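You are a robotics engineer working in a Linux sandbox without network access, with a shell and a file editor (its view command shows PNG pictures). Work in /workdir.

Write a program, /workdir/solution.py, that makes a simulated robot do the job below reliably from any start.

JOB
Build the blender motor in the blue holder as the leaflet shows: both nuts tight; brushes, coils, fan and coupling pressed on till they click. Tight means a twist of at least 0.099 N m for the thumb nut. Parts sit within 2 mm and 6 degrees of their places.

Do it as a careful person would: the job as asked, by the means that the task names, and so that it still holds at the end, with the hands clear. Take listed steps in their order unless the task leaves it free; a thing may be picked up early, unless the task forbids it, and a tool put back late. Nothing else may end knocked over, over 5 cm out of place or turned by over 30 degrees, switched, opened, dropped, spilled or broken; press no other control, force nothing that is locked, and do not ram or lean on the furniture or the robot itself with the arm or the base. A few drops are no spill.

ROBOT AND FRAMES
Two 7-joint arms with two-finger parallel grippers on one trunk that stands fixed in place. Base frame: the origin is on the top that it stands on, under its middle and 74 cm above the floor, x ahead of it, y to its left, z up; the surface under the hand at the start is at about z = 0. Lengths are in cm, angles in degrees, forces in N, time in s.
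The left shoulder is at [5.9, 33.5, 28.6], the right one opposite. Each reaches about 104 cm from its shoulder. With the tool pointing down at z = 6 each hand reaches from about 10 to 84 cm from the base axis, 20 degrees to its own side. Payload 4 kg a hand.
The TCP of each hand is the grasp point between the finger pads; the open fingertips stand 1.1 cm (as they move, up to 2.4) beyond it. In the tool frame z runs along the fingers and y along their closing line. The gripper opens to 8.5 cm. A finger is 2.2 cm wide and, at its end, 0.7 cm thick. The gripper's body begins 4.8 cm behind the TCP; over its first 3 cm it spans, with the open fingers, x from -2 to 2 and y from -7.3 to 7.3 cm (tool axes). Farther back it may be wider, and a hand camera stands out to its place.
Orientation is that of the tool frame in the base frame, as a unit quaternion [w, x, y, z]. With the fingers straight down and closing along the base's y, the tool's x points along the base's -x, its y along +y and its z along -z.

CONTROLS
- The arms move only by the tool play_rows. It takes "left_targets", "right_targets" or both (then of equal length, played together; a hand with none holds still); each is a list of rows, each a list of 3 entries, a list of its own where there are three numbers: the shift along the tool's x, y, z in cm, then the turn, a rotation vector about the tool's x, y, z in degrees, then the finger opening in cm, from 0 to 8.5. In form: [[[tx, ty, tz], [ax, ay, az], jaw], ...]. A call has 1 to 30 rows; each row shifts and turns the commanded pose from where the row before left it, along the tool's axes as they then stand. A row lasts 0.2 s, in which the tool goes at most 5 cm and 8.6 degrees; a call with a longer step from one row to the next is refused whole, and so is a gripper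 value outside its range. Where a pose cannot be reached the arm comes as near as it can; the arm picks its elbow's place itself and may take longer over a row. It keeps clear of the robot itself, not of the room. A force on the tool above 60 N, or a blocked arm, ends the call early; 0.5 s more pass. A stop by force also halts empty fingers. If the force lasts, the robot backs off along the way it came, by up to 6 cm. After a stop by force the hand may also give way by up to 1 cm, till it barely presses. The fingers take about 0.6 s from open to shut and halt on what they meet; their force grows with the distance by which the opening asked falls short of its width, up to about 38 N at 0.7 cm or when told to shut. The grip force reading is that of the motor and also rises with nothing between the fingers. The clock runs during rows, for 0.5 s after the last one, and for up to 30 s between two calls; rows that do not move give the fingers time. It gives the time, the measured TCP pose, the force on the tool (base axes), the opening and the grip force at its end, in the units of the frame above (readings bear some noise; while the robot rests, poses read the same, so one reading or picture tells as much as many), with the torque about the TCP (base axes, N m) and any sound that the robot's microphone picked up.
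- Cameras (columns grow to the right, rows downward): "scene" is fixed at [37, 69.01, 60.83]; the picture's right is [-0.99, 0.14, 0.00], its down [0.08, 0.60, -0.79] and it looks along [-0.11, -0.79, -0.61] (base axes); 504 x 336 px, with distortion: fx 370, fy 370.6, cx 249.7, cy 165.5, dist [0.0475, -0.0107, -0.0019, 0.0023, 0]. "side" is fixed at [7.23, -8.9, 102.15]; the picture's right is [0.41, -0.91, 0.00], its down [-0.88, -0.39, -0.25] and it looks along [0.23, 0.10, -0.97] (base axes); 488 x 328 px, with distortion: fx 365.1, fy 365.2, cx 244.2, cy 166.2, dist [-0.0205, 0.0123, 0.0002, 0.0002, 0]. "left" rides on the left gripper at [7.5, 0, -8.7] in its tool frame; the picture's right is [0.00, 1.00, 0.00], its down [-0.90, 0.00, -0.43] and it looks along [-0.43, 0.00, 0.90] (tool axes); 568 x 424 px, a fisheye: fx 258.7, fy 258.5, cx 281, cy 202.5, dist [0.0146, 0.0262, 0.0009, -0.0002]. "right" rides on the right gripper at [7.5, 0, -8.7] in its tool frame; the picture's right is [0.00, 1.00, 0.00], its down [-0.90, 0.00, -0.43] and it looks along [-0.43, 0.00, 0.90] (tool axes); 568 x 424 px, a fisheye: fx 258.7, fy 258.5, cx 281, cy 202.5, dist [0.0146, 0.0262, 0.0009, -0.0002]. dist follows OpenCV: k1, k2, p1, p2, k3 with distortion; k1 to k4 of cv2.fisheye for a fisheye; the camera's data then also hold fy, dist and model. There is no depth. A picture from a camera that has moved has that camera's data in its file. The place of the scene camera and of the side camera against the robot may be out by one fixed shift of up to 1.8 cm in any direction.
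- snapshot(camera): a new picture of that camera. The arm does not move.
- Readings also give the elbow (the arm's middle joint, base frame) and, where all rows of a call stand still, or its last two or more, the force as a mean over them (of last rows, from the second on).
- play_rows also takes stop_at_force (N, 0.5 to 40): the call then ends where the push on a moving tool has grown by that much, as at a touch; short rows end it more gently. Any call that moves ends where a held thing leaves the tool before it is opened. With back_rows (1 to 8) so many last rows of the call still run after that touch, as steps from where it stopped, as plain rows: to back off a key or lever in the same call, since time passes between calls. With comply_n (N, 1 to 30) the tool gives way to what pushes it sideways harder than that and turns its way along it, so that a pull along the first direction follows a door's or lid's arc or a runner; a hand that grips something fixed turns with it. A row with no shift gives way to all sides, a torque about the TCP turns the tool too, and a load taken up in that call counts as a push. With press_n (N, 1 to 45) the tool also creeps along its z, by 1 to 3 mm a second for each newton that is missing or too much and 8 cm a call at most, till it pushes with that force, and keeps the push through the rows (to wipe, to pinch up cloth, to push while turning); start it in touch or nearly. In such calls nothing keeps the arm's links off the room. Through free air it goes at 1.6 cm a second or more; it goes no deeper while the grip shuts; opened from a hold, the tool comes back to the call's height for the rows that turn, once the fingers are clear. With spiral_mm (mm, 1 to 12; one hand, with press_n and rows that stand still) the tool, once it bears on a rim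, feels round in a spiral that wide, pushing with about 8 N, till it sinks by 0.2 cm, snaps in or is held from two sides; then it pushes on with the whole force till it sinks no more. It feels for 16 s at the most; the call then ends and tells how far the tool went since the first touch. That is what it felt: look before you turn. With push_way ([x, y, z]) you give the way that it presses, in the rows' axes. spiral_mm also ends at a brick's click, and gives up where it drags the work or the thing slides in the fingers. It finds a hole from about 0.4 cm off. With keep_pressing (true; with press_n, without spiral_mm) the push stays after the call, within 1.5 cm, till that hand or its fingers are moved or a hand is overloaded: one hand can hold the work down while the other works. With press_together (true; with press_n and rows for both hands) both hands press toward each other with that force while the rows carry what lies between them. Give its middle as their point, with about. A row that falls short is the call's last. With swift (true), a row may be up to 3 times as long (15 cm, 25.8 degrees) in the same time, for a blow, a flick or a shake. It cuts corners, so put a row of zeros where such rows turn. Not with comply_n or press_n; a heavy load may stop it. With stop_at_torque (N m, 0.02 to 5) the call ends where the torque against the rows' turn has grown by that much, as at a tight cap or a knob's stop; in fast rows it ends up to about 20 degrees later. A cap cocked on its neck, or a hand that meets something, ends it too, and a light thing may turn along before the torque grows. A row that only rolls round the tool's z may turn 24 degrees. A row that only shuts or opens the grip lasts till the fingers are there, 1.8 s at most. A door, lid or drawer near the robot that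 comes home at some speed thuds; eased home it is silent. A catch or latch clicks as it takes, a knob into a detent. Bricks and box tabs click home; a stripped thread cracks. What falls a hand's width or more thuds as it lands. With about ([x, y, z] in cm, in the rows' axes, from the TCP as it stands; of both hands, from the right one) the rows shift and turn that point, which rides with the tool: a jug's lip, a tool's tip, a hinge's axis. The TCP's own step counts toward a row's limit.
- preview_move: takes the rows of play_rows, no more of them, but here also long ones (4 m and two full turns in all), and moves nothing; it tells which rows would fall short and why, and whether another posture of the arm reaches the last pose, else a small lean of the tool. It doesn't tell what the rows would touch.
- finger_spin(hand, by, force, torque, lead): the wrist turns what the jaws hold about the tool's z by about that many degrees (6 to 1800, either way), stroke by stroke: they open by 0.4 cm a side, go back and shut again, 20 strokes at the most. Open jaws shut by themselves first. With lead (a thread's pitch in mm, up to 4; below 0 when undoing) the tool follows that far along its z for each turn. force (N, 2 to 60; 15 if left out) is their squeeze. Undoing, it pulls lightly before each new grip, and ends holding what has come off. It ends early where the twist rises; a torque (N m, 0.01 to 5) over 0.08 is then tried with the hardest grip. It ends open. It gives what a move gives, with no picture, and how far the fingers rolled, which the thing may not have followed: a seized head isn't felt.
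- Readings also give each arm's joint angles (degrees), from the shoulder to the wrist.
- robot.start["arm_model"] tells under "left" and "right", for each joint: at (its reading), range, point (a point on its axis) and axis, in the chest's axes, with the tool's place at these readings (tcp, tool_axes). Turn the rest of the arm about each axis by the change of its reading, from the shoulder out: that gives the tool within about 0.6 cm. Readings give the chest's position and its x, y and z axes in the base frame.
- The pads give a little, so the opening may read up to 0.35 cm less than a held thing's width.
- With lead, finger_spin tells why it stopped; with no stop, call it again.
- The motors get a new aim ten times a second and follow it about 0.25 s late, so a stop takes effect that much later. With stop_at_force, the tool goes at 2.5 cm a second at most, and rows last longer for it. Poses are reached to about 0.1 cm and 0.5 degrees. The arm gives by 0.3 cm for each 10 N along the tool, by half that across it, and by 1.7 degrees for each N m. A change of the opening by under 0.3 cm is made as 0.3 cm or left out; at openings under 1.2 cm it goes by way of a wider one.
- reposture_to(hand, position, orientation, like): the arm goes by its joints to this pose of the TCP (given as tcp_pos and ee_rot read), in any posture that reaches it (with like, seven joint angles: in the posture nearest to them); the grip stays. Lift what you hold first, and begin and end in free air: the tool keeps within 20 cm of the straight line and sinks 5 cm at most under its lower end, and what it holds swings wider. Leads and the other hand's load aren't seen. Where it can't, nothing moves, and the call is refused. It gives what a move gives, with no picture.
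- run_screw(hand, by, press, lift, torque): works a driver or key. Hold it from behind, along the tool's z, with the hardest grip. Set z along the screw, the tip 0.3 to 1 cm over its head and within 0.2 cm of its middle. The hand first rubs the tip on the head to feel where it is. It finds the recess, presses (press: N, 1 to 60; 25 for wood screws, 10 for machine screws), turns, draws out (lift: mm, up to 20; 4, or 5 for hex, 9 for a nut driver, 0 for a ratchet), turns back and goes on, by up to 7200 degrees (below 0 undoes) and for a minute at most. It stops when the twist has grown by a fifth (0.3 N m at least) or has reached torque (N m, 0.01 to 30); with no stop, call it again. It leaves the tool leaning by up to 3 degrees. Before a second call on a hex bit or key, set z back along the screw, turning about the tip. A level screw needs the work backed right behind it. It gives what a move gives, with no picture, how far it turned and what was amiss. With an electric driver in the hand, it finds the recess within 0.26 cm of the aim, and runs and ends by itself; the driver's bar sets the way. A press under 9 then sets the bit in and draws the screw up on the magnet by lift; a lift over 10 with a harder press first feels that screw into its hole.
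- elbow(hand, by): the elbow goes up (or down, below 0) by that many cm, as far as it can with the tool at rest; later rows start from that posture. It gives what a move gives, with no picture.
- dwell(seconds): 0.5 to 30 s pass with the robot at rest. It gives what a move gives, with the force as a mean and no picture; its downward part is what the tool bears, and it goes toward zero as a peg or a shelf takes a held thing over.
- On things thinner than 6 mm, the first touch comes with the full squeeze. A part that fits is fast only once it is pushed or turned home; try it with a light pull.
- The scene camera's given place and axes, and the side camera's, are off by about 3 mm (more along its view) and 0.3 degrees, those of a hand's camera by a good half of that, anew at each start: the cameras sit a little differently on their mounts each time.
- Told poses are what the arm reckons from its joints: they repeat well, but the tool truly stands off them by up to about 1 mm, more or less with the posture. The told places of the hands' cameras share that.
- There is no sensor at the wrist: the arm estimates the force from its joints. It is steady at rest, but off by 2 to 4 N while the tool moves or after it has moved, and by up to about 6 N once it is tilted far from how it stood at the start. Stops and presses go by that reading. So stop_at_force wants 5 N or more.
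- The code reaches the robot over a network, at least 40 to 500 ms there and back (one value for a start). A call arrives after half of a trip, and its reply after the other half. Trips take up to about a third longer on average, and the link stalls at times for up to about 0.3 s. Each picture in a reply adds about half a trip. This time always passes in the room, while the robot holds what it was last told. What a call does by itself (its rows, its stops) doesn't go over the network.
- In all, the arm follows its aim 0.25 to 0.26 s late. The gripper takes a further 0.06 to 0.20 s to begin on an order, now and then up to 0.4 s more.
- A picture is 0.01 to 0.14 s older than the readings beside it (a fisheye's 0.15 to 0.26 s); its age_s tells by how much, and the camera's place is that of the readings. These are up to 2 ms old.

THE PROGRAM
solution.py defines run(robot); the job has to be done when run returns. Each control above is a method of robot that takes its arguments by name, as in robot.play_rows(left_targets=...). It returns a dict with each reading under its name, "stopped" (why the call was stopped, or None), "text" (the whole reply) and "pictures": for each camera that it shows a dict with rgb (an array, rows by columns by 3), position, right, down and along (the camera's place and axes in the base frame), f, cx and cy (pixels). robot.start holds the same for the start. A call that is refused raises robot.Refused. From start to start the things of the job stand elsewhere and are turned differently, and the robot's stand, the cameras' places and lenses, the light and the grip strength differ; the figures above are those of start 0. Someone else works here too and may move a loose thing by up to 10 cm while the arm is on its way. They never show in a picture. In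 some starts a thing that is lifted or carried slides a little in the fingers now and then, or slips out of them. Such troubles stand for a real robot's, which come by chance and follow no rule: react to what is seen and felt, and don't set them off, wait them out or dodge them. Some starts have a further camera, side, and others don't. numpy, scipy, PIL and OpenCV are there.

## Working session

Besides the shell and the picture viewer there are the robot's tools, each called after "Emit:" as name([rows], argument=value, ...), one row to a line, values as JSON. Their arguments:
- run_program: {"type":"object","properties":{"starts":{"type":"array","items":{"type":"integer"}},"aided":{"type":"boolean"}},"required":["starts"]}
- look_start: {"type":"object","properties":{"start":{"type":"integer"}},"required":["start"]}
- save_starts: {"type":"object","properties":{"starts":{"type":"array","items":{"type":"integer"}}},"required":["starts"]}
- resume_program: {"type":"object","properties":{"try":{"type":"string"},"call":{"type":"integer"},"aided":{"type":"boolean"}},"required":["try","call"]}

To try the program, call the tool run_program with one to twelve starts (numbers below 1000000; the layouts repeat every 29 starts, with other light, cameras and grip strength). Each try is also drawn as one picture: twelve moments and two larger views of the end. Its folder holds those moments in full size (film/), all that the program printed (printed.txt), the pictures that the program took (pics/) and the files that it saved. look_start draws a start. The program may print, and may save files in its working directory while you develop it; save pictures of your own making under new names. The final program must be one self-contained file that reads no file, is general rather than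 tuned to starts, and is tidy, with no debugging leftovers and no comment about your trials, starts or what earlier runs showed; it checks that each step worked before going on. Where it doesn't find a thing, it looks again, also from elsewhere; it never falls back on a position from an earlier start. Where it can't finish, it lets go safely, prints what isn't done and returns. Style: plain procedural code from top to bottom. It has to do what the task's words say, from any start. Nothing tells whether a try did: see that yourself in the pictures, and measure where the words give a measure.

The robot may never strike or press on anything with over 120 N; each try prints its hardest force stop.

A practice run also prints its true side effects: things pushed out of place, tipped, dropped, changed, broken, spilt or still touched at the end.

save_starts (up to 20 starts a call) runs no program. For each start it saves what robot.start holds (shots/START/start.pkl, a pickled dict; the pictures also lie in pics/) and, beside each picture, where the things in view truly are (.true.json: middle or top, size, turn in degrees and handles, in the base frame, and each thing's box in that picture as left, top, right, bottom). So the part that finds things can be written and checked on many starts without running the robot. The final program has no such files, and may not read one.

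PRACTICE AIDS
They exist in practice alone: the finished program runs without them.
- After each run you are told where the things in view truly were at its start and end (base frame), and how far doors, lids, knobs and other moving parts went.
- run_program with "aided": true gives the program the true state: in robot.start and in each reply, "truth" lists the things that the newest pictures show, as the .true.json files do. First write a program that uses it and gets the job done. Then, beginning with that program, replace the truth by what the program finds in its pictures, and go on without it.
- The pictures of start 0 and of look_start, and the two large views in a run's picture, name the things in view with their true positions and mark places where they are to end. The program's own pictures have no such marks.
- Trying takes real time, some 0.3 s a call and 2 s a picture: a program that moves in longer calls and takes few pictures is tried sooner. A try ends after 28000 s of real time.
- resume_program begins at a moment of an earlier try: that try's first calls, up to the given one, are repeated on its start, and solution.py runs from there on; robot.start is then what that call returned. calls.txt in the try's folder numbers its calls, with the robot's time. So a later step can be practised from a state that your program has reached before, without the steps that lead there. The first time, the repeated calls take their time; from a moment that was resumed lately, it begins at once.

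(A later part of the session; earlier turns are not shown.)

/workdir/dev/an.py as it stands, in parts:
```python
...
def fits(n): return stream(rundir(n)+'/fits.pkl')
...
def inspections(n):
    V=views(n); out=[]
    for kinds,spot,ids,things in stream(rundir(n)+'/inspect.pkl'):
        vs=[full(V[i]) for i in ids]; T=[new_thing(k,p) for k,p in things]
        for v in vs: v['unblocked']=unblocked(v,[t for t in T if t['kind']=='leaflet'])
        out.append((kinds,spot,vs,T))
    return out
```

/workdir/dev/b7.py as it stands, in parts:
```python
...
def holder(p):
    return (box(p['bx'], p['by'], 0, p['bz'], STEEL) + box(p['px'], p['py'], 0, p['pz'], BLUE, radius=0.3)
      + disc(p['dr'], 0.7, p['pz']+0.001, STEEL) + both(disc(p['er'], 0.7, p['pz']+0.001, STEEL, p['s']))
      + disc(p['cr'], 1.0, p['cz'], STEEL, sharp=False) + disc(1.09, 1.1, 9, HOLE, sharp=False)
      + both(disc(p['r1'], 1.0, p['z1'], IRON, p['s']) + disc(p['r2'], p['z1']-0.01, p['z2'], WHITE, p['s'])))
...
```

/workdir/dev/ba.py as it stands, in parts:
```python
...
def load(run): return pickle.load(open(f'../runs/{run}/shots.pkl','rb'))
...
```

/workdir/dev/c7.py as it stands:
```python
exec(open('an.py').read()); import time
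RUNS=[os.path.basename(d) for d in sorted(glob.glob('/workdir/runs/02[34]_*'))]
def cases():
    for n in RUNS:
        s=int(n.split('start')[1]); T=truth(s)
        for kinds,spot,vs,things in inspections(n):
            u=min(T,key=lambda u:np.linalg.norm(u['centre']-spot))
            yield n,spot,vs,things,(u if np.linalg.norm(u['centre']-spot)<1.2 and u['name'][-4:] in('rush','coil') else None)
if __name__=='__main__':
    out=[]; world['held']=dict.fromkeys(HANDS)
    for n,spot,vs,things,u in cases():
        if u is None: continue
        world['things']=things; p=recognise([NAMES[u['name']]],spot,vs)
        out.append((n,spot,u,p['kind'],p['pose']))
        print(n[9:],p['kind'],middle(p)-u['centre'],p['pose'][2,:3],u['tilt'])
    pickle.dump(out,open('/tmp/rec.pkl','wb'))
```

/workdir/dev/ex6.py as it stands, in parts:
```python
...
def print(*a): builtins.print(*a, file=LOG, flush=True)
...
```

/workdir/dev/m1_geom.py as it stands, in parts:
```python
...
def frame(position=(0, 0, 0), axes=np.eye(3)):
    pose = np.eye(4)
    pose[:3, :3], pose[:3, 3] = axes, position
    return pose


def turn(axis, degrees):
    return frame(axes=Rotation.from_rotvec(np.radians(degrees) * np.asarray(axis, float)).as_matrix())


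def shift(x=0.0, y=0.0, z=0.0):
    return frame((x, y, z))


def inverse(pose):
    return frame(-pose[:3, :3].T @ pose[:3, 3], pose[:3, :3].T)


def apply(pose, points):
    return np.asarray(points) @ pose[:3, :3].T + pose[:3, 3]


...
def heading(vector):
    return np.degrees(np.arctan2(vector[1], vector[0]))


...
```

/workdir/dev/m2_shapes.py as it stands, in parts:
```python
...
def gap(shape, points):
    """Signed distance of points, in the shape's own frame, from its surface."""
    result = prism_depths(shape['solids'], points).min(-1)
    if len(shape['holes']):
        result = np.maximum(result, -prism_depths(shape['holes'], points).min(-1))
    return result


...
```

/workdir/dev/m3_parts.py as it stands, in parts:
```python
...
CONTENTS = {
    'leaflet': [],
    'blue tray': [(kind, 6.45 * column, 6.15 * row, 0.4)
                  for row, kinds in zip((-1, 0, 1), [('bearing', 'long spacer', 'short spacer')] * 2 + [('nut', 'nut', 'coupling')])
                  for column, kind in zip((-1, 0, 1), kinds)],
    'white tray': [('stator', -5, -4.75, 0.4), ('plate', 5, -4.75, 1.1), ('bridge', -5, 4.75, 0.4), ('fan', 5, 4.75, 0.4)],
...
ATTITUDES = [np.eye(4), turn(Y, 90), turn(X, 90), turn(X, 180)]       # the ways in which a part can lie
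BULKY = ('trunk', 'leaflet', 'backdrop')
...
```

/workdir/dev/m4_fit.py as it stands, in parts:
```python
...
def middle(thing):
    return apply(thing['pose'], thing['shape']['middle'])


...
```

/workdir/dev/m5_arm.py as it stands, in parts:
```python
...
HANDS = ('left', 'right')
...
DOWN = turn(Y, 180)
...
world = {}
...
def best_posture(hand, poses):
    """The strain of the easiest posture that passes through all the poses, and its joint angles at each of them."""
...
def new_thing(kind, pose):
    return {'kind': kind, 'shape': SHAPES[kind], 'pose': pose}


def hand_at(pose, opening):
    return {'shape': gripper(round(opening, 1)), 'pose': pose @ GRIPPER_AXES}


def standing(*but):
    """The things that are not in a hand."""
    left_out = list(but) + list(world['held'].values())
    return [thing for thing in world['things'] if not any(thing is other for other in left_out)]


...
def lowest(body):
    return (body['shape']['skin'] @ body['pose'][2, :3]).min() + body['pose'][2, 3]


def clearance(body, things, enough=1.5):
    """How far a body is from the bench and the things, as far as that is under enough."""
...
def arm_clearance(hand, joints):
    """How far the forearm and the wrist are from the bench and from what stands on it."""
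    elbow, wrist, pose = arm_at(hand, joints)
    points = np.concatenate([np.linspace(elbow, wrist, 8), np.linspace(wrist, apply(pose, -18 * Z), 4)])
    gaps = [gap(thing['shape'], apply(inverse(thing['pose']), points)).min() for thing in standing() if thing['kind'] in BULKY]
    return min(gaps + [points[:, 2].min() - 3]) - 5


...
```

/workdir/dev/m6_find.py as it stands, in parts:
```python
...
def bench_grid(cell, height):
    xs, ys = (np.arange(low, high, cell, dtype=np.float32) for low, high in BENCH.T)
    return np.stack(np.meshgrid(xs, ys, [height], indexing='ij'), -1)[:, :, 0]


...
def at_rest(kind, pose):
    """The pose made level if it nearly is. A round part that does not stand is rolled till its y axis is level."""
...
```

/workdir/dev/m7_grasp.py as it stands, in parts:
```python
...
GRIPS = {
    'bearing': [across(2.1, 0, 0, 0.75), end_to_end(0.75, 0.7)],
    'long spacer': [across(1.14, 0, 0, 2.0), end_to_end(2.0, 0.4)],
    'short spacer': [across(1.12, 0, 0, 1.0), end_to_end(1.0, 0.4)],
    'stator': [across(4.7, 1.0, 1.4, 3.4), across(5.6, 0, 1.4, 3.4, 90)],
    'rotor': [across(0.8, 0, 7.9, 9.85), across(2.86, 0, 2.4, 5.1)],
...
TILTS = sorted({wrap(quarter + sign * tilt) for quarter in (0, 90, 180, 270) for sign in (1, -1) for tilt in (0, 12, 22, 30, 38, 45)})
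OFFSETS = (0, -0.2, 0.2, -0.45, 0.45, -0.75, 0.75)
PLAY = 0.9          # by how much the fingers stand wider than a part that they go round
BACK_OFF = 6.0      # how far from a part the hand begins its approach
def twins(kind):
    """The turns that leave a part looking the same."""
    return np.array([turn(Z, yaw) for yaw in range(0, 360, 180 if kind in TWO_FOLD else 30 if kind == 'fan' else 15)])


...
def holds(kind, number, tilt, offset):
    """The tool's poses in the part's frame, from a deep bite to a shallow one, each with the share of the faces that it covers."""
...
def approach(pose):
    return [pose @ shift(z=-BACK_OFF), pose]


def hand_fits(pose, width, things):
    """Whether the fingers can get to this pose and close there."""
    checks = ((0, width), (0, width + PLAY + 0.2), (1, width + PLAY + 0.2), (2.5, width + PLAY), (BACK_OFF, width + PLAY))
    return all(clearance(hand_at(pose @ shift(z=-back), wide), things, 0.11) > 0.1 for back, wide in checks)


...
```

```bash
cd /workdir/dev; python3 - <<'E'
s=open('m7_grasp.py').read()
a=s.index("def hand_fits("); 
s=s[:a]+'''def hand_fits(pose, widths, things):
    """Whether the fingers can get to this pose at the wider opening, and close there to the narrower one."""
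    checks = ((0, widths[0]), (0, widths[1] + 0.2), (1, widths[1] + 0.2), (2.5, widths[1]), (BACK_OFF, widths[1]))
    return all(clearance(hand_at(pose @ shift(z=-back), width), things, 0.11) > 0.1 for back, width in checks)


def reachable(places, hold, most_lean):
    """Of a part's places, those where the tool, at this hold, points down and closes most nearly level; and how far it leans."""
    slopes = (places @ hold)[:, 2, :3]
    leans = np.degrees(np.arccos(np.clip(-slopes[:, 2], -1, 1)))
    usable = (leans < most_lean) & (np.abs(slopes[:, 1]) < 0.6)
    usable &= np.abs(slopes[:, 1]) < np.abs(slopes[usable, 1]).min(initial=1) + 0.1
    return places[usable], leans[usable].min(initial=np.inf)


def best_stance(hand, places, options, widths, things, bound):
    """Of the places of a part, the cheapest for the hand to hold it at: its cost, the place and the deepest hold that fits."""
    stances = [best_posture(hand, approach(place @ options[0][0])) for place in places]
    best = bound, None, None
    for index in np.argsort([strain for strain, _ in stances]):
        (strain, joints), place = stances[index], places[index]
        if strain + 4 * (1 - options[0][1]) < best[0] and arm_clearance(hand, joints[-1]) > 1 and hand_fits(place @ options[-1][0], widths, things):
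            depth = next(depth for depth, (hold, _) in enumerate(options) if hand_fits(place @ hold, widths, things))
            best = min(best, (strain + 4 * (1 - options[depth][1]), place, depth), key=lambda stance: stance[0])
    return best


def plan_move(part, goals, numbers, most_lean=61, offsets=OFFSETS, play=PLAY, skews=(0,)):
    """The best way to take the part from where it lies to one of the goals with one of the grips, or None.

    A skew is a turn that the closing fingers give to the part.
    """
    kind, things, centre, ways = part['kind'], standing(part), frame(middle(part)), []
    poses = np.concatenate([centre @ turn(Z, skew) @ inverse(centre) @ part['pose'] @ twins(kind) for skew in skews])
    for number, tilt in product(numbers, TILTS) if len(goals) else ():
        direction, width = GRIPS[kind][number][0] @ turn(Y, tilt) @ DOWN, GRIPS[kind][number][1]
        (starts, first_lean), (ends, last_lean) = reachable(poses, direction, 61), reachable(np.array(goals), direction, most_lean)
        for offset in offsets if len(starts) and len(ends) else ():
            options = [(hold, covered) for hold, covered in holds(kind, number, tilt, offset)
                       if min(lowest(hand_at(places[0] @ hold, width)) for places in (starts, ends)) > 0.1]
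            if options:
                ways.append((number + (first_lean + last_lean) / 12 + abs(offset), starts, ends, options, (width, width + play), (number, tilt, offset)))
    best, plan = 30.0, None
    for (cost, starts, ends, options, widths, dbg), hand in product(sorted(ways, key=lambda way: way[0]), HANDS):
        least = 4 * (1 - options[0][1])
        if cost + 2 * least < best:
            first, start, depth = best_stance(hand, starts, options, widths, things, best - cost - least)
            if start is not None:
                second, goal, shallower = best_stance(hand, ends, options[depth:], widths, things, best - cost - first)
                if goal is not None:
                    best = cost + first + second
                    plan = {'hand': hand, 'twin': inverse(part['pose']) @ start, 'goal': goal, 'hold': options[depth + shallower][0], 'widths': widths}
                    plan['dbg'] = (best, *dbg, options[depth + shallower][1], play)  #dbg
    log('plan', kind, plan and (plan['hand'], np.array(plan['dbg']), 'to', plan['goal'][:3, 3].round(0), plan['goal'][2, :3].round(1)))  #dbg
    return plan


def easy_to_turn(part, place, things):
    """Whether a part that lies at this place can be reached with the tool leaning halfway toward its top."""
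    toward_top = heading(place[:3, 2] if abs(place[2, 2]) < 0.5 else place[:3, 0])
    pose = frame(apply(place, part['shape']['middle'])) @ turn(Z, toward_top) @ turn(Y, 52) @ DOWN @ shift(z=-3)
    stances = [(hand, *best_posture(hand, approach(pose))) for hand in HANDS]
    return (any(strain < 2 and arm_clearance(hand, joints[0]) > 3 for hand, strain, joints in stances)
            and all(clearance(hand_at(there, 3), things) > 0.4 for there in approach(pose)))


def free_places(part, attitude):
    """Poses in an attitude on the bare mat, with much room round them and near both the part and the holder."""
    spots, things = bench_grid(3, 1).reshape(-1, 3), standing(part)
    spots = spots[(np.abs(spots[:, :2] - [45, 0]) < [27, 40]).all(1)]
    room = np.min([gap(thing['shape'], apply(inverse(thing['pose']), spots)) - 4 * (thing['kind'] in BULKY) for thing in things], 0)
    detour = sum(np.linalg.norm(spots - middle(thing), axis=1) for thing in (part, world['holder']))
    costs, places = np.where(room > part['shape']['reach'] + 2, 0.15 * detour - np.minimum(room, 8), np.inf), []
    resting = frame(-apply(attitude, part['shape']['middle']) * [1, 1, 0] - Z * lowest({**part, 'pose': attitude})) @ attitude
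    while len(places) < 36 and costs.min() < np.inf:
        spot = spots[costs.argmin()]
        turned = [shift(*spot[:2]) @ turn(Z, yaw) @ resting for yaw in range(0, 360, 30)]
        places += [place for place in turned if attitude[2, 2] > 0.5 or easy_to_turn(part, place, things)]
        costs[np.linalg.norm(spots - spot, axis=1) < 10] = np.inf
    return places


def upright_places(part):
    """Where a part can be stood upright: the rotor in its stand, the others on the mat."""
    if part['kind'] == 'rotor':
        return list(world['stand']['pose'] @ shift(*CONTENTS['stand'][0][1:]) @ twins('rotor'))
    return free_places(part, np.eye(4))


def plan_regrip(part):
    """A move after which the part is easier to fit: stood upright, else turned toward that, else taken to where there is room."""
    numbers = range(len(GRIPS[part['kind']]))
    plan = plan_move(part, upright_places(part), numbers)
    if plan is None and part['pose'][2, 2] < -0.3:
        plan = plan_move(part, free_places(part, turn(Y, 90)) + free_places(part, turn(Y, -90)), numbers)
    if plan is None:
        places = free_places(part, max(ATTITUDES + [turn(Y, -90), turn(X, -90)], key=lambda attitude: attitude[2, :3] @ part['pose'][2, :3]))
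        plan = plan_move(part, places, numbers) or plan_move(part, places, numbers, play=0.4, skews=(0, 8, -8, 16, -16))
    return plan


'''
open('m7_grasp.py','w').write(s)
E
cat > p1.py <<'E'
exec(open('c7.py').read().replace("__main__","x"))
import time
def log(*a): pass
world['held']=dict.fromkeys(HANDS)
for n in RUNS:
    if len(sys.argv)>1 and n.split('start')[1] not in sys.argv[1].split(','): continue
    kinds,spot,vs,things=inspections(n)[-1]
    things=[t for t in things if t['kind'] not in('brush','coil')]+[new_thing(k,at_rest(k,p)) for m,_,u,k,p in pickle.load(open('/tmp/rec.pkl','rb')) if m==n]
    world['things']=things; world['holder']=[t for t in things if t['kind']=='holder'][0]
    for p in things:
        if p['kind'] in('brush','coil'):
            t0=time.time(); print(n[9:],p['kind'],middle(p).round(0)[:2],end=': '); old=p['pose']
            for k in range(5):
                plan=plan_regrip(p)
                if not plan: print('NONE',end=' '); break
                print(plan['hand'][0],'%.0f g%d t%d o%.1f c%.2f p%.1f'%plan['dbg'],end=' > '); p['pose']=plan['goal']
                if p['pose'][2,2]>0.9: break
            p['pose']=old; print(' %.0fs'%(time.time()-t0))
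E
time python3 p1.py | sed 's/  */ /g'
```

```text
0 brush [ 35. -23.]: l 13 g1 t-38 o0.5 c0.56 p0.9 > 1s
0 brush [ 9. 23.]: NONE 0s
0 coil [10. 1.]: NONE 1s
0 coil [16. 13.]: NONE 0s
5 brush [70. 1.]: NONE 1s
5 brush [67. 9.]: l 3 g0 t-180 o0.2 c0.61 p0.9 > l 2 g0 t-180 o0.0 c0.75 p0.9 > l 2 g0 t-180 o0.0 c0.75 p0.9 > l 2 g0 t-180 o0.0 c0.75 p0.9 > l 2 g0 t-180 o0.0 c0.75 p0.9 > 7s
5 coil [ 22. -17.]: r 12 g0 t52 o-0.2 c0.50 p0.9 > 0s
5 coil [20. -1.]: NONE 1s
59 brush [40. -4.]: r 13 g1 t60 o0.0 c0.43 p0.9 > 0s
59 brush [ 46. -15.]: NONE 1s
59 coil [61. 2.]: l 12 g0 t60 o-0.2 c0.53 p0.9 > 0s
59 coil [75. -8.]: NONE 1s
60 brush [ 40. -12.]: r 15 g1 t60 o-0.2 c0.29 p0.9 > 0s
60 brush [ 52. -14.]: NONE 0s
60 coil [61. 14.]: l 12 g0 t60 o-0.2 c0.53 p0.9 > 0s
60 coil [33. 5.]: NONE 1s
61 brush [54. -6.]: NONE 0s
61 brush [ 49. -23.]: r 12 g1 t-30 o0.5 c0.69 p0.9 > 0s
61 coil [37. 9.]: l 11 g0 t60 o-0.2 c0.67 p0.9 > 0s
61 coil [91. -8.]: NONE 0s
62 brush [14. 9.]: r 14 g1 t52 o-0.2 c0.44 p0.9 > 0s
62 coil [46. 2.]: NONE 0s
62 brush [20. 7.]: NONE 0s
62 coil [ 33. -21.]: NONE 1s
64 brush [43. 19.]: r 11 g1 t-30 o0.5 c0.82 p0.9 > 1s
64 brush [44. 24.]: l 12 g1 t52 o-0.2 c0.59 p0.9 > 0s
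64 coil [ 67. -11.]: NONE 0s
64 coil [78. 14.]: l 12 g0 t60 o-0.2 c0.53 p0.9 > 0s
65 brush [40. -8.]: NONE 0s
65 brush [45. -6.]: r 13 g1 t-38 o0.5 c0.56 p0.9 > 0s
65 coil [57. 9.]: NONE 0s
65 coil [4. 7.]: NONE 0s
66 brush [41. 15.]: NONE 1s
66 brush [22. 10.]: l 14 g1 t45 o-0.5 c0.42 p0.9 > 0s
66 coil [17. -7.]: NONE 1s
66 coil [74. 15.]: NONE 0s
67 brush [38. 13.]: r 15 g1 t60 o0.0 c0.29 p0.9 > 0s
67 coil [71. 7.]: NONE 1s
67 brush [ 77. -14.]: NONE 1s
67 coil [ 71. -13.]: NONE 1s
68 brush [45. 10.]: r 13 g1 t-38 o0.5 c0.56 p0.9 > 0s
68 coil [45. 3.]: NONE 0s
68 brush [30. 41.]: r 15 g1 t60 o0.0 c0.29 p0.9 > 0s
68 coil [ 42. -27.]: NONE 0s
69 brush [70. 7.]: l 15 g1 t60 o0.0 c0.29 p0.9 > 0s
69 coil [52. 1.]: r 11 g0 t-30 o0.5 c0.72 p0.9 > 1s
69 brush [28. 25.]: r 14 g1 t-45 o0.5 c0.42 p0.9 > 0s
69 coil [26. 5.]: r 9 g0 t22 o-0.8 c0.59 p0.9 > 0s
70 brush [39. 24.]: r 12 g1 t52 o-0.2 c0.59 p0.9 > 0s
70 coil [ 31. -30.]: NONE 0s
70 brush [13. 26.]: r 8 g1 t168 o-0.8 c0.52 p0.4 > l 2 g0 t-180 o0.0 c0.75 p0.9 > l 2 g0 t-180 o0.0 c0.75 p0.9 > l 2 g0 t-180 o0.0 c0.75 p0.9 > l 2 g0 t-180 o0.0 c0.75 p0.9 > 6s
70 coil [ 22. -33.]: NONE 0s
71 brush [63. 21.]: NONE 0s
71 brush [49. 13.]: r 11 g1 t60 o0.5 c0.81 p0.9 > 0s
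71 coil [ 28. -10.]: l 12 g0 t60 o-0.2 c0.53 p0.9 > 0s
71 coil [ 20. -12.]: r 11 g0 t60 o-0.2 c0.67 p0.9 > 0s
real	0m35.121s
user	0m35.171s
sys	0m0.120s
```

```bash
cd /workdir/dev; ls; wc -l m*.py d_log.py; cat mk.sh; cat m1_geom.py m2_shapes.py
```

```text
all.py
an.py
b1.py
b2.py
b3.py
b4.py
b5.py
b6.py
b7.py
b8.py
ba.py
c1.py
c10.py
c2.py
c3.py
c4.py
c5.py
c6.py
c7.py
c8.py
c9.py
d_log.py
dbg.py
e1.py
e2.py
e3.py
e4.py
e5.py
ex1.py
ex2.py
ex3.py
ex4.py
ex5.py
ex6.py
kin0.py
leaf.py
lg.sh
lib0.py
m1_geom.py
m2_shapes.py
m3_parts.py
m4_fit.py
m5_arm.py
m6_find.py
m7_grasp.py
m8_look.py
mk.sh
mount11.npy
p1.py
p2.py
t1.py
t2.py
t3.py
t4.py
t5.py
v.py
   95 m1_geom.py
  118 m2_shapes.py
  107 m3_parts.py
  117 m4_fit.py
  286 m5_arm.py
  207 m6_find.py
  159 m7_grasp.py
   80 m8_look.py
   42 d_log.py
 1211 total
#!/bin/bash
# usage: mk.sh extra files...
cd /workdir/dev; cat m1_geom.py m2_shapes.py m3_parts.py m4_fit.py m5_arm.py $(ls m[6-9]_*.py 2>/dev/null) d_log.py "$@" > ../solution.py; python3 -m py_compile ../solution.py
"""Builds the blender motor in the blue holder, in the order of the leaflet.

Lengths are in cm, angles in degrees, poses are 4 x 4 matrices in the base frame.
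"""
from functools import lru_cache
from itertools import product

import cv2
import numpy as np
from scipy.ndimage import maximum_filter, maximum_filter1d, minimum_filter
from scipy.spatial.transform import Rotation

# ---------------------------------------------------------------- poses and cameras

X, Y, Z = np.eye(3)


def frame(position=(0, 0, 0), axes=np.eye(3)):
    pose = np.eye(4)
    pose[:3, :3], pose[:3, 3] = axes, position
    return pose


def turn(axis, degrees):
    return frame(axes=Rotation.from_rotvec(np.radians(degrees) * np.asarray(axis, float)).as_matrix())


def shift(x=0.0, y=0.0, z=0.0):
    return frame((x, y, z))


def inverse(pose):
    return frame(-pose[:3, :3].T @ pose[:3, 3], pose[:3, :3].T)


def apply(pose, points):
    return np.asarray(points) @ pose[:3, :3].T + pose[:3, 3]


def unit(vectors):
    return vectors / (np.linalg.norm(vectors, axis=-1, keepdims=True) + 1e-12)


def wrap(degrees, period=360):
    return (degrees + period / 2) % period - period / 2


def heading(vector):
    return np.degrees(np.arctan2(vector[1], vector[0]))


def angle(a, b):
    return np.degrees(np.arccos(np.clip(a @ b, -1, 1)))


def rotation_between(a, b):
    """The rotation vector, in degrees and in a's axes, that turns pose a into pose b."""
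    return np.degrees(Rotation.from_matrix(a[:3, :3].T @ b[:3, :3]).as_rotvec())


def distance(a, b):
    return np.linalg.norm(a[:3, 3] - b[:3, 3])


def camera_pose(picture):
    axes = np.array([picture['right'], picture['down'], picture['along']], float).T
    return frame(picture['position'], Rotation.from_matrix(axes).as_matrix())


def project(view, points):
    """Pixels of base-frame points in a hand camera's picture."""
    local = apply(inverse(view['pose']), points)
    off_axis = np.hypot(local[..., 0], local[..., 1]) + 1e-9
    t = np.minimum(np.arctan2(off_axis, local[..., 2]), 1.6)
    k = view['dist']
    scale = t * np.polyval([k[3], k[2], k[1], k[0], 1], t ** 2) / off_axis
    return local[..., :2] * scale[..., None] * view['focal'] + view['centre']


def rays(view, pixels):
    """The base-frame directions in which pixels look."""
    local, t, k = (pixels - view['centre']) / view['focal'], np.linspace(0, 1.6, 200), view['dist']
    radius = np.linalg.norm(local, axis=-1, keepdims=True)
    t = np.interp(radius, t * np.polyval([k[3], k[2], k[1], k[0], 1], t ** 2), t)
    return np.concatenate([unit(local) * np.sin(t), np.cos(t)], -1) @ view['pose'][:3, :3].T


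def sample(image, pixels):
    """The image's values at fractional pixels."""
    flat = pixels.reshape(-1, 2).astype(np.float32)
    grid = np.concatenate([flat, np.zeros((-len(flat) % 256 + 256, 2), np.float32)]).reshape(-1, 256, 2)
    values = cv2.remap(image, grid, None, cv2.INTER_CUBIC, borderMode=cv2.BORDER_REPLICATE)
    return values.reshape((-1,) + image.shape[2:])[:len(flat)].reshape(pixels.shape[:-1] + image.shape[2:])


# ---------------------------------------------------------------- shapes
# A shape is a set of upright prisms with rounded-rectangle outlines. Prisms of HOLE are cut out of the others.
# A prism that is not sharp only stands in for something rounder: its edges are not looked for in pictures.

HOLE, DARK, BRASS, COPPER, RED, ORANGE, BROWN, IRON, STEEL, WHITE, CREAM, BLUE, SKY, MAT = range(14)


def box(half_x, half_y, bottom, top, material, x=0.0, y=0.0, yaw=0.0, radius=0.0, sharp=True):
    return [[x, y, half_x, half_y, radius, bottom, top, np.radians(yaw), material, sharp]]


def disc(radius, bottom, top, material, x=0.0, y=0.0, sharp=True):
    return box(radius, radius, bottom, top, material, x, y, 0.0, radius, sharp)


def both(prisms):
    """The prisms and their twins half a turn round the z axis."""
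    return prisms + [[-p[0], -p[1]] + p[2:] for p in prisms]


def prism_depths(prisms, points):
    """Signed distances of points from each prism."""
    x, y, half_x, half_y, radius, bottom, top, yaw = prisms[:, :8].T
    points = np.asarray(points, np.float32)
    dx, dy = points[..., 0, None] - x, points[..., 1, None] - y
    if yaw.any():
        dx, dy = dx * np.cos(yaw) + dy * np.sin(yaw), dy * np.cos(yaw) - dx * np.sin(yaw)
    dx, dy = np.abs(dx) - (half_x - radius), np.abs(dy) - (half_y - radius)
    side = np.sqrt(np.maximum(dx, 0) ** 2 + np.maximum(dy, 0) ** 2) + np.minimum(np.maximum(dx, dy), 0) - radius
    dz = np.abs(points[..., 2, None] - (bottom + top) / 2) - (top - bottom) / 2
    return np.sqrt(np.maximum(side, 0) ** 2 + np.maximum(dz, 0) ** 2) + np.minimum(np.maximum(side, dz), 0)


def gap(shape, points):
    """Signed distance of points, in the shape's own frame, from its surface."""
    result = prism_depths(shape['solids'], points).min(-1)
    if len(shape['holes']):
        result = np.maximum(result, -prism_depths(shape['holes'], points).min(-1))
    return result


def material_at(shape, points, slack=0.0):
    """The material at points; where prisms overlap the last one counts."""
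    within = prism_depths(shape['solids'], points) < slack
    last = within.shape[-1] - 1 - within[..., ::-1].argmax(-1)
    return np.where(gap(shape, points) < slack, shape['solids'][last, 8], HOLE).astype(int)


def outline(prism, spacing, fewest=6):
    """Points round a prism's outline, their outward normals, and which of them lie on a bend."""
    x, y, half_x, half_y, radius, _, _, yaw = prism[:8]
    corners = np.array([[1, 1], [-1, 1], [-1, -1], [1, -1], [1, 1]]) * [half_x - radius, half_y - radius]
    points, angles, bends = [], [], []
    for k in range(4):
        count = max(fewest, int(radius * np.pi / 2 / spacing + 0.5)) if radius else 1
        arc = (k + (np.arange(count) + 0.5) / count) * np.pi / 2
        points.append(corners[k] + radius * np.stack([np.cos(arc), np.sin(arc)], 1))
        count_side = int(np.ceil(np.linalg.norm(corners[k + 1] - corners[k]) / spacing - 1e-3))
        side = np.full(count_side, (k + 1) * np.pi / 2)
        along = (np.arange(count_side)[:, None] + 0.5) / max(count_side, 1)
        points.append(corners[k] + along * (corners[k + 1] - corners[k]) + radius * np.stack([np.cos(side), np.sin(side)], 1))
        angles += [arc, side]
        bends += [np.full(count, np.pi / 4 / count if radius else np.pi), np.zeros(count_side)]
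    points, angles = np.concatenate(points), np.concatenate(angles) + yaw
    points = apply(shift(x, y) @ turn(Z, np.degrees(yaw)), np.column_stack([points, np.zeros(len(points))]))
    return points, np.stack([np.cos(angles), np.sin(angles), 0 * angles], 1), np.concatenate(bends)


def faces(shape, prism, spacing):
    """Points spread evenly over the bare faces of one of a shape's prisms: rows of point, normal and material."""
    x, y, half_x, half_y, _, bottom, top, yaw = prism[:8]
    across, along, up = (np.linspace(low, high, 2 * int((high - low) / spacing + 0.6) + 1)[1::2]
                         for low, high in ((-half_x, half_x), (-half_y, half_y), (bottom, top)))
    grid = apply(shift(x, y) @ turn(Z, np.degrees(yaw)), np.stack(np.meshgrid(across, along, [0]), -1).reshape(-1, 3))
    grid = grid[prism_depths(prism[None], grid + Z * (bottom + top) / 2)[:, 0] < 0]
    rim, outward, _ = outline(prism, spacing, 1)
    points = np.concatenate([grid + top * Z, grid + bottom * Z] + [rim + z * Z for z in up])
    normals = np.concatenate([0 * grid + Z, 0 * grid - Z] + [outward] * len(up)) * (-1 if prism[8] == HOLE else 1)
    material = material_at(shape, points - 0.02 * normals)
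    keep = (gap(shape, points + 0.02 * normals) > 0) & (material != HOLE) & ((material == prism[8]) | (prism[8] == HOLE))
    return np.column_stack([points, normals, material])[keep]


def make_shape(prisms, spacing=0.12):
    """A shape with points along its edges: rows of point, tangent, normal, and how far off profile it may be seen."""
    prisms = np.array(prisms, np.float32)
    shape = {'solids': prisms[prisms[:, 8] != HOLE], 'holes': prisms[prisms[:, 8] == HOLE]}
    edges, skin = [], []
    for number, prism in enumerate(prisms.astype(float)):
        points, normals, bends = outline(prism, spacing)
        bottom, top = prism[5:7]
        rounded = bends < 1
        for z in np.unique(prisms[:, 5:7][(prisms[:, 5:7] >= bottom) & (prisms[:, 5:7] <= top)]) if prism[8] == HOLE else (bottom, top):
            rim, out = points[rounded] + z * Z, normals[rounded]
            around = np.stack([material_at(shape, rim + 0.02 * (a * out + b * Z)) for a, b in ((1, 1), (1, -1), (-1, -1), (-1, 1))], 1)
            filled = (around > 0).sum(1)
            seam = (filled > 1) & (filled < 4) & (around.max(1) != np.where(around > 0, around, 99).min(1))
            keep = ((filled == 1) | seam) & bool(prism[9])
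            edges.append(np.column_stack([rim, np.cross(Z, out), out, np.tile([1.0, number], (len(rim), 1))])[keep])
            skin.append(rim[filled == 1])
        if prism[8] == HOLE:
            continue
        count = max(1, int((top - bottom) / spacing))
        for z in bottom + (top - bottom) * (np.arange(count) + 0.5) / count:
            wall = points + z * Z
            bare = (gap(shape, wall + 0.03 * normals) > 0.015) & (gap(shape, wall - 0.03 * normals) < 0)
            keep = bare & (bends > 0) & bool(prism[9])
            edges.append(np.column_stack([wall, np.tile(Z, (len(wall), 1)), normals, np.sin(np.minimum(bends, np.pi / 2)), np.full(len(wall), number)])[keep])
            skin.append(wall[bare & (bends > 0)])
    shape['edges'], shape['skin'] = np.concatenate(edges), np.concatenate(skin)
    shape['faces'] = np.concatenate([faces(shape, prism, 1.5 * spacing) for prism in prisms.astype(float)])
    shape['rims'] = [np.concatenate([outline(prism, 8 * spacing, 3)[0] + z * Z for z in prism[5:7]]) for prism in shape['solids'].astype(float)]
    low, high = shape['skin'].min(0), shape['skin'].max(0)
    shape['middle'], shape['half'] = (low + high) / 2, (high - low) / 2
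    shape['reach'] = np.linalg.norm(shape['skin'] - shape['middle'], axis=1).max()
    return shape
```

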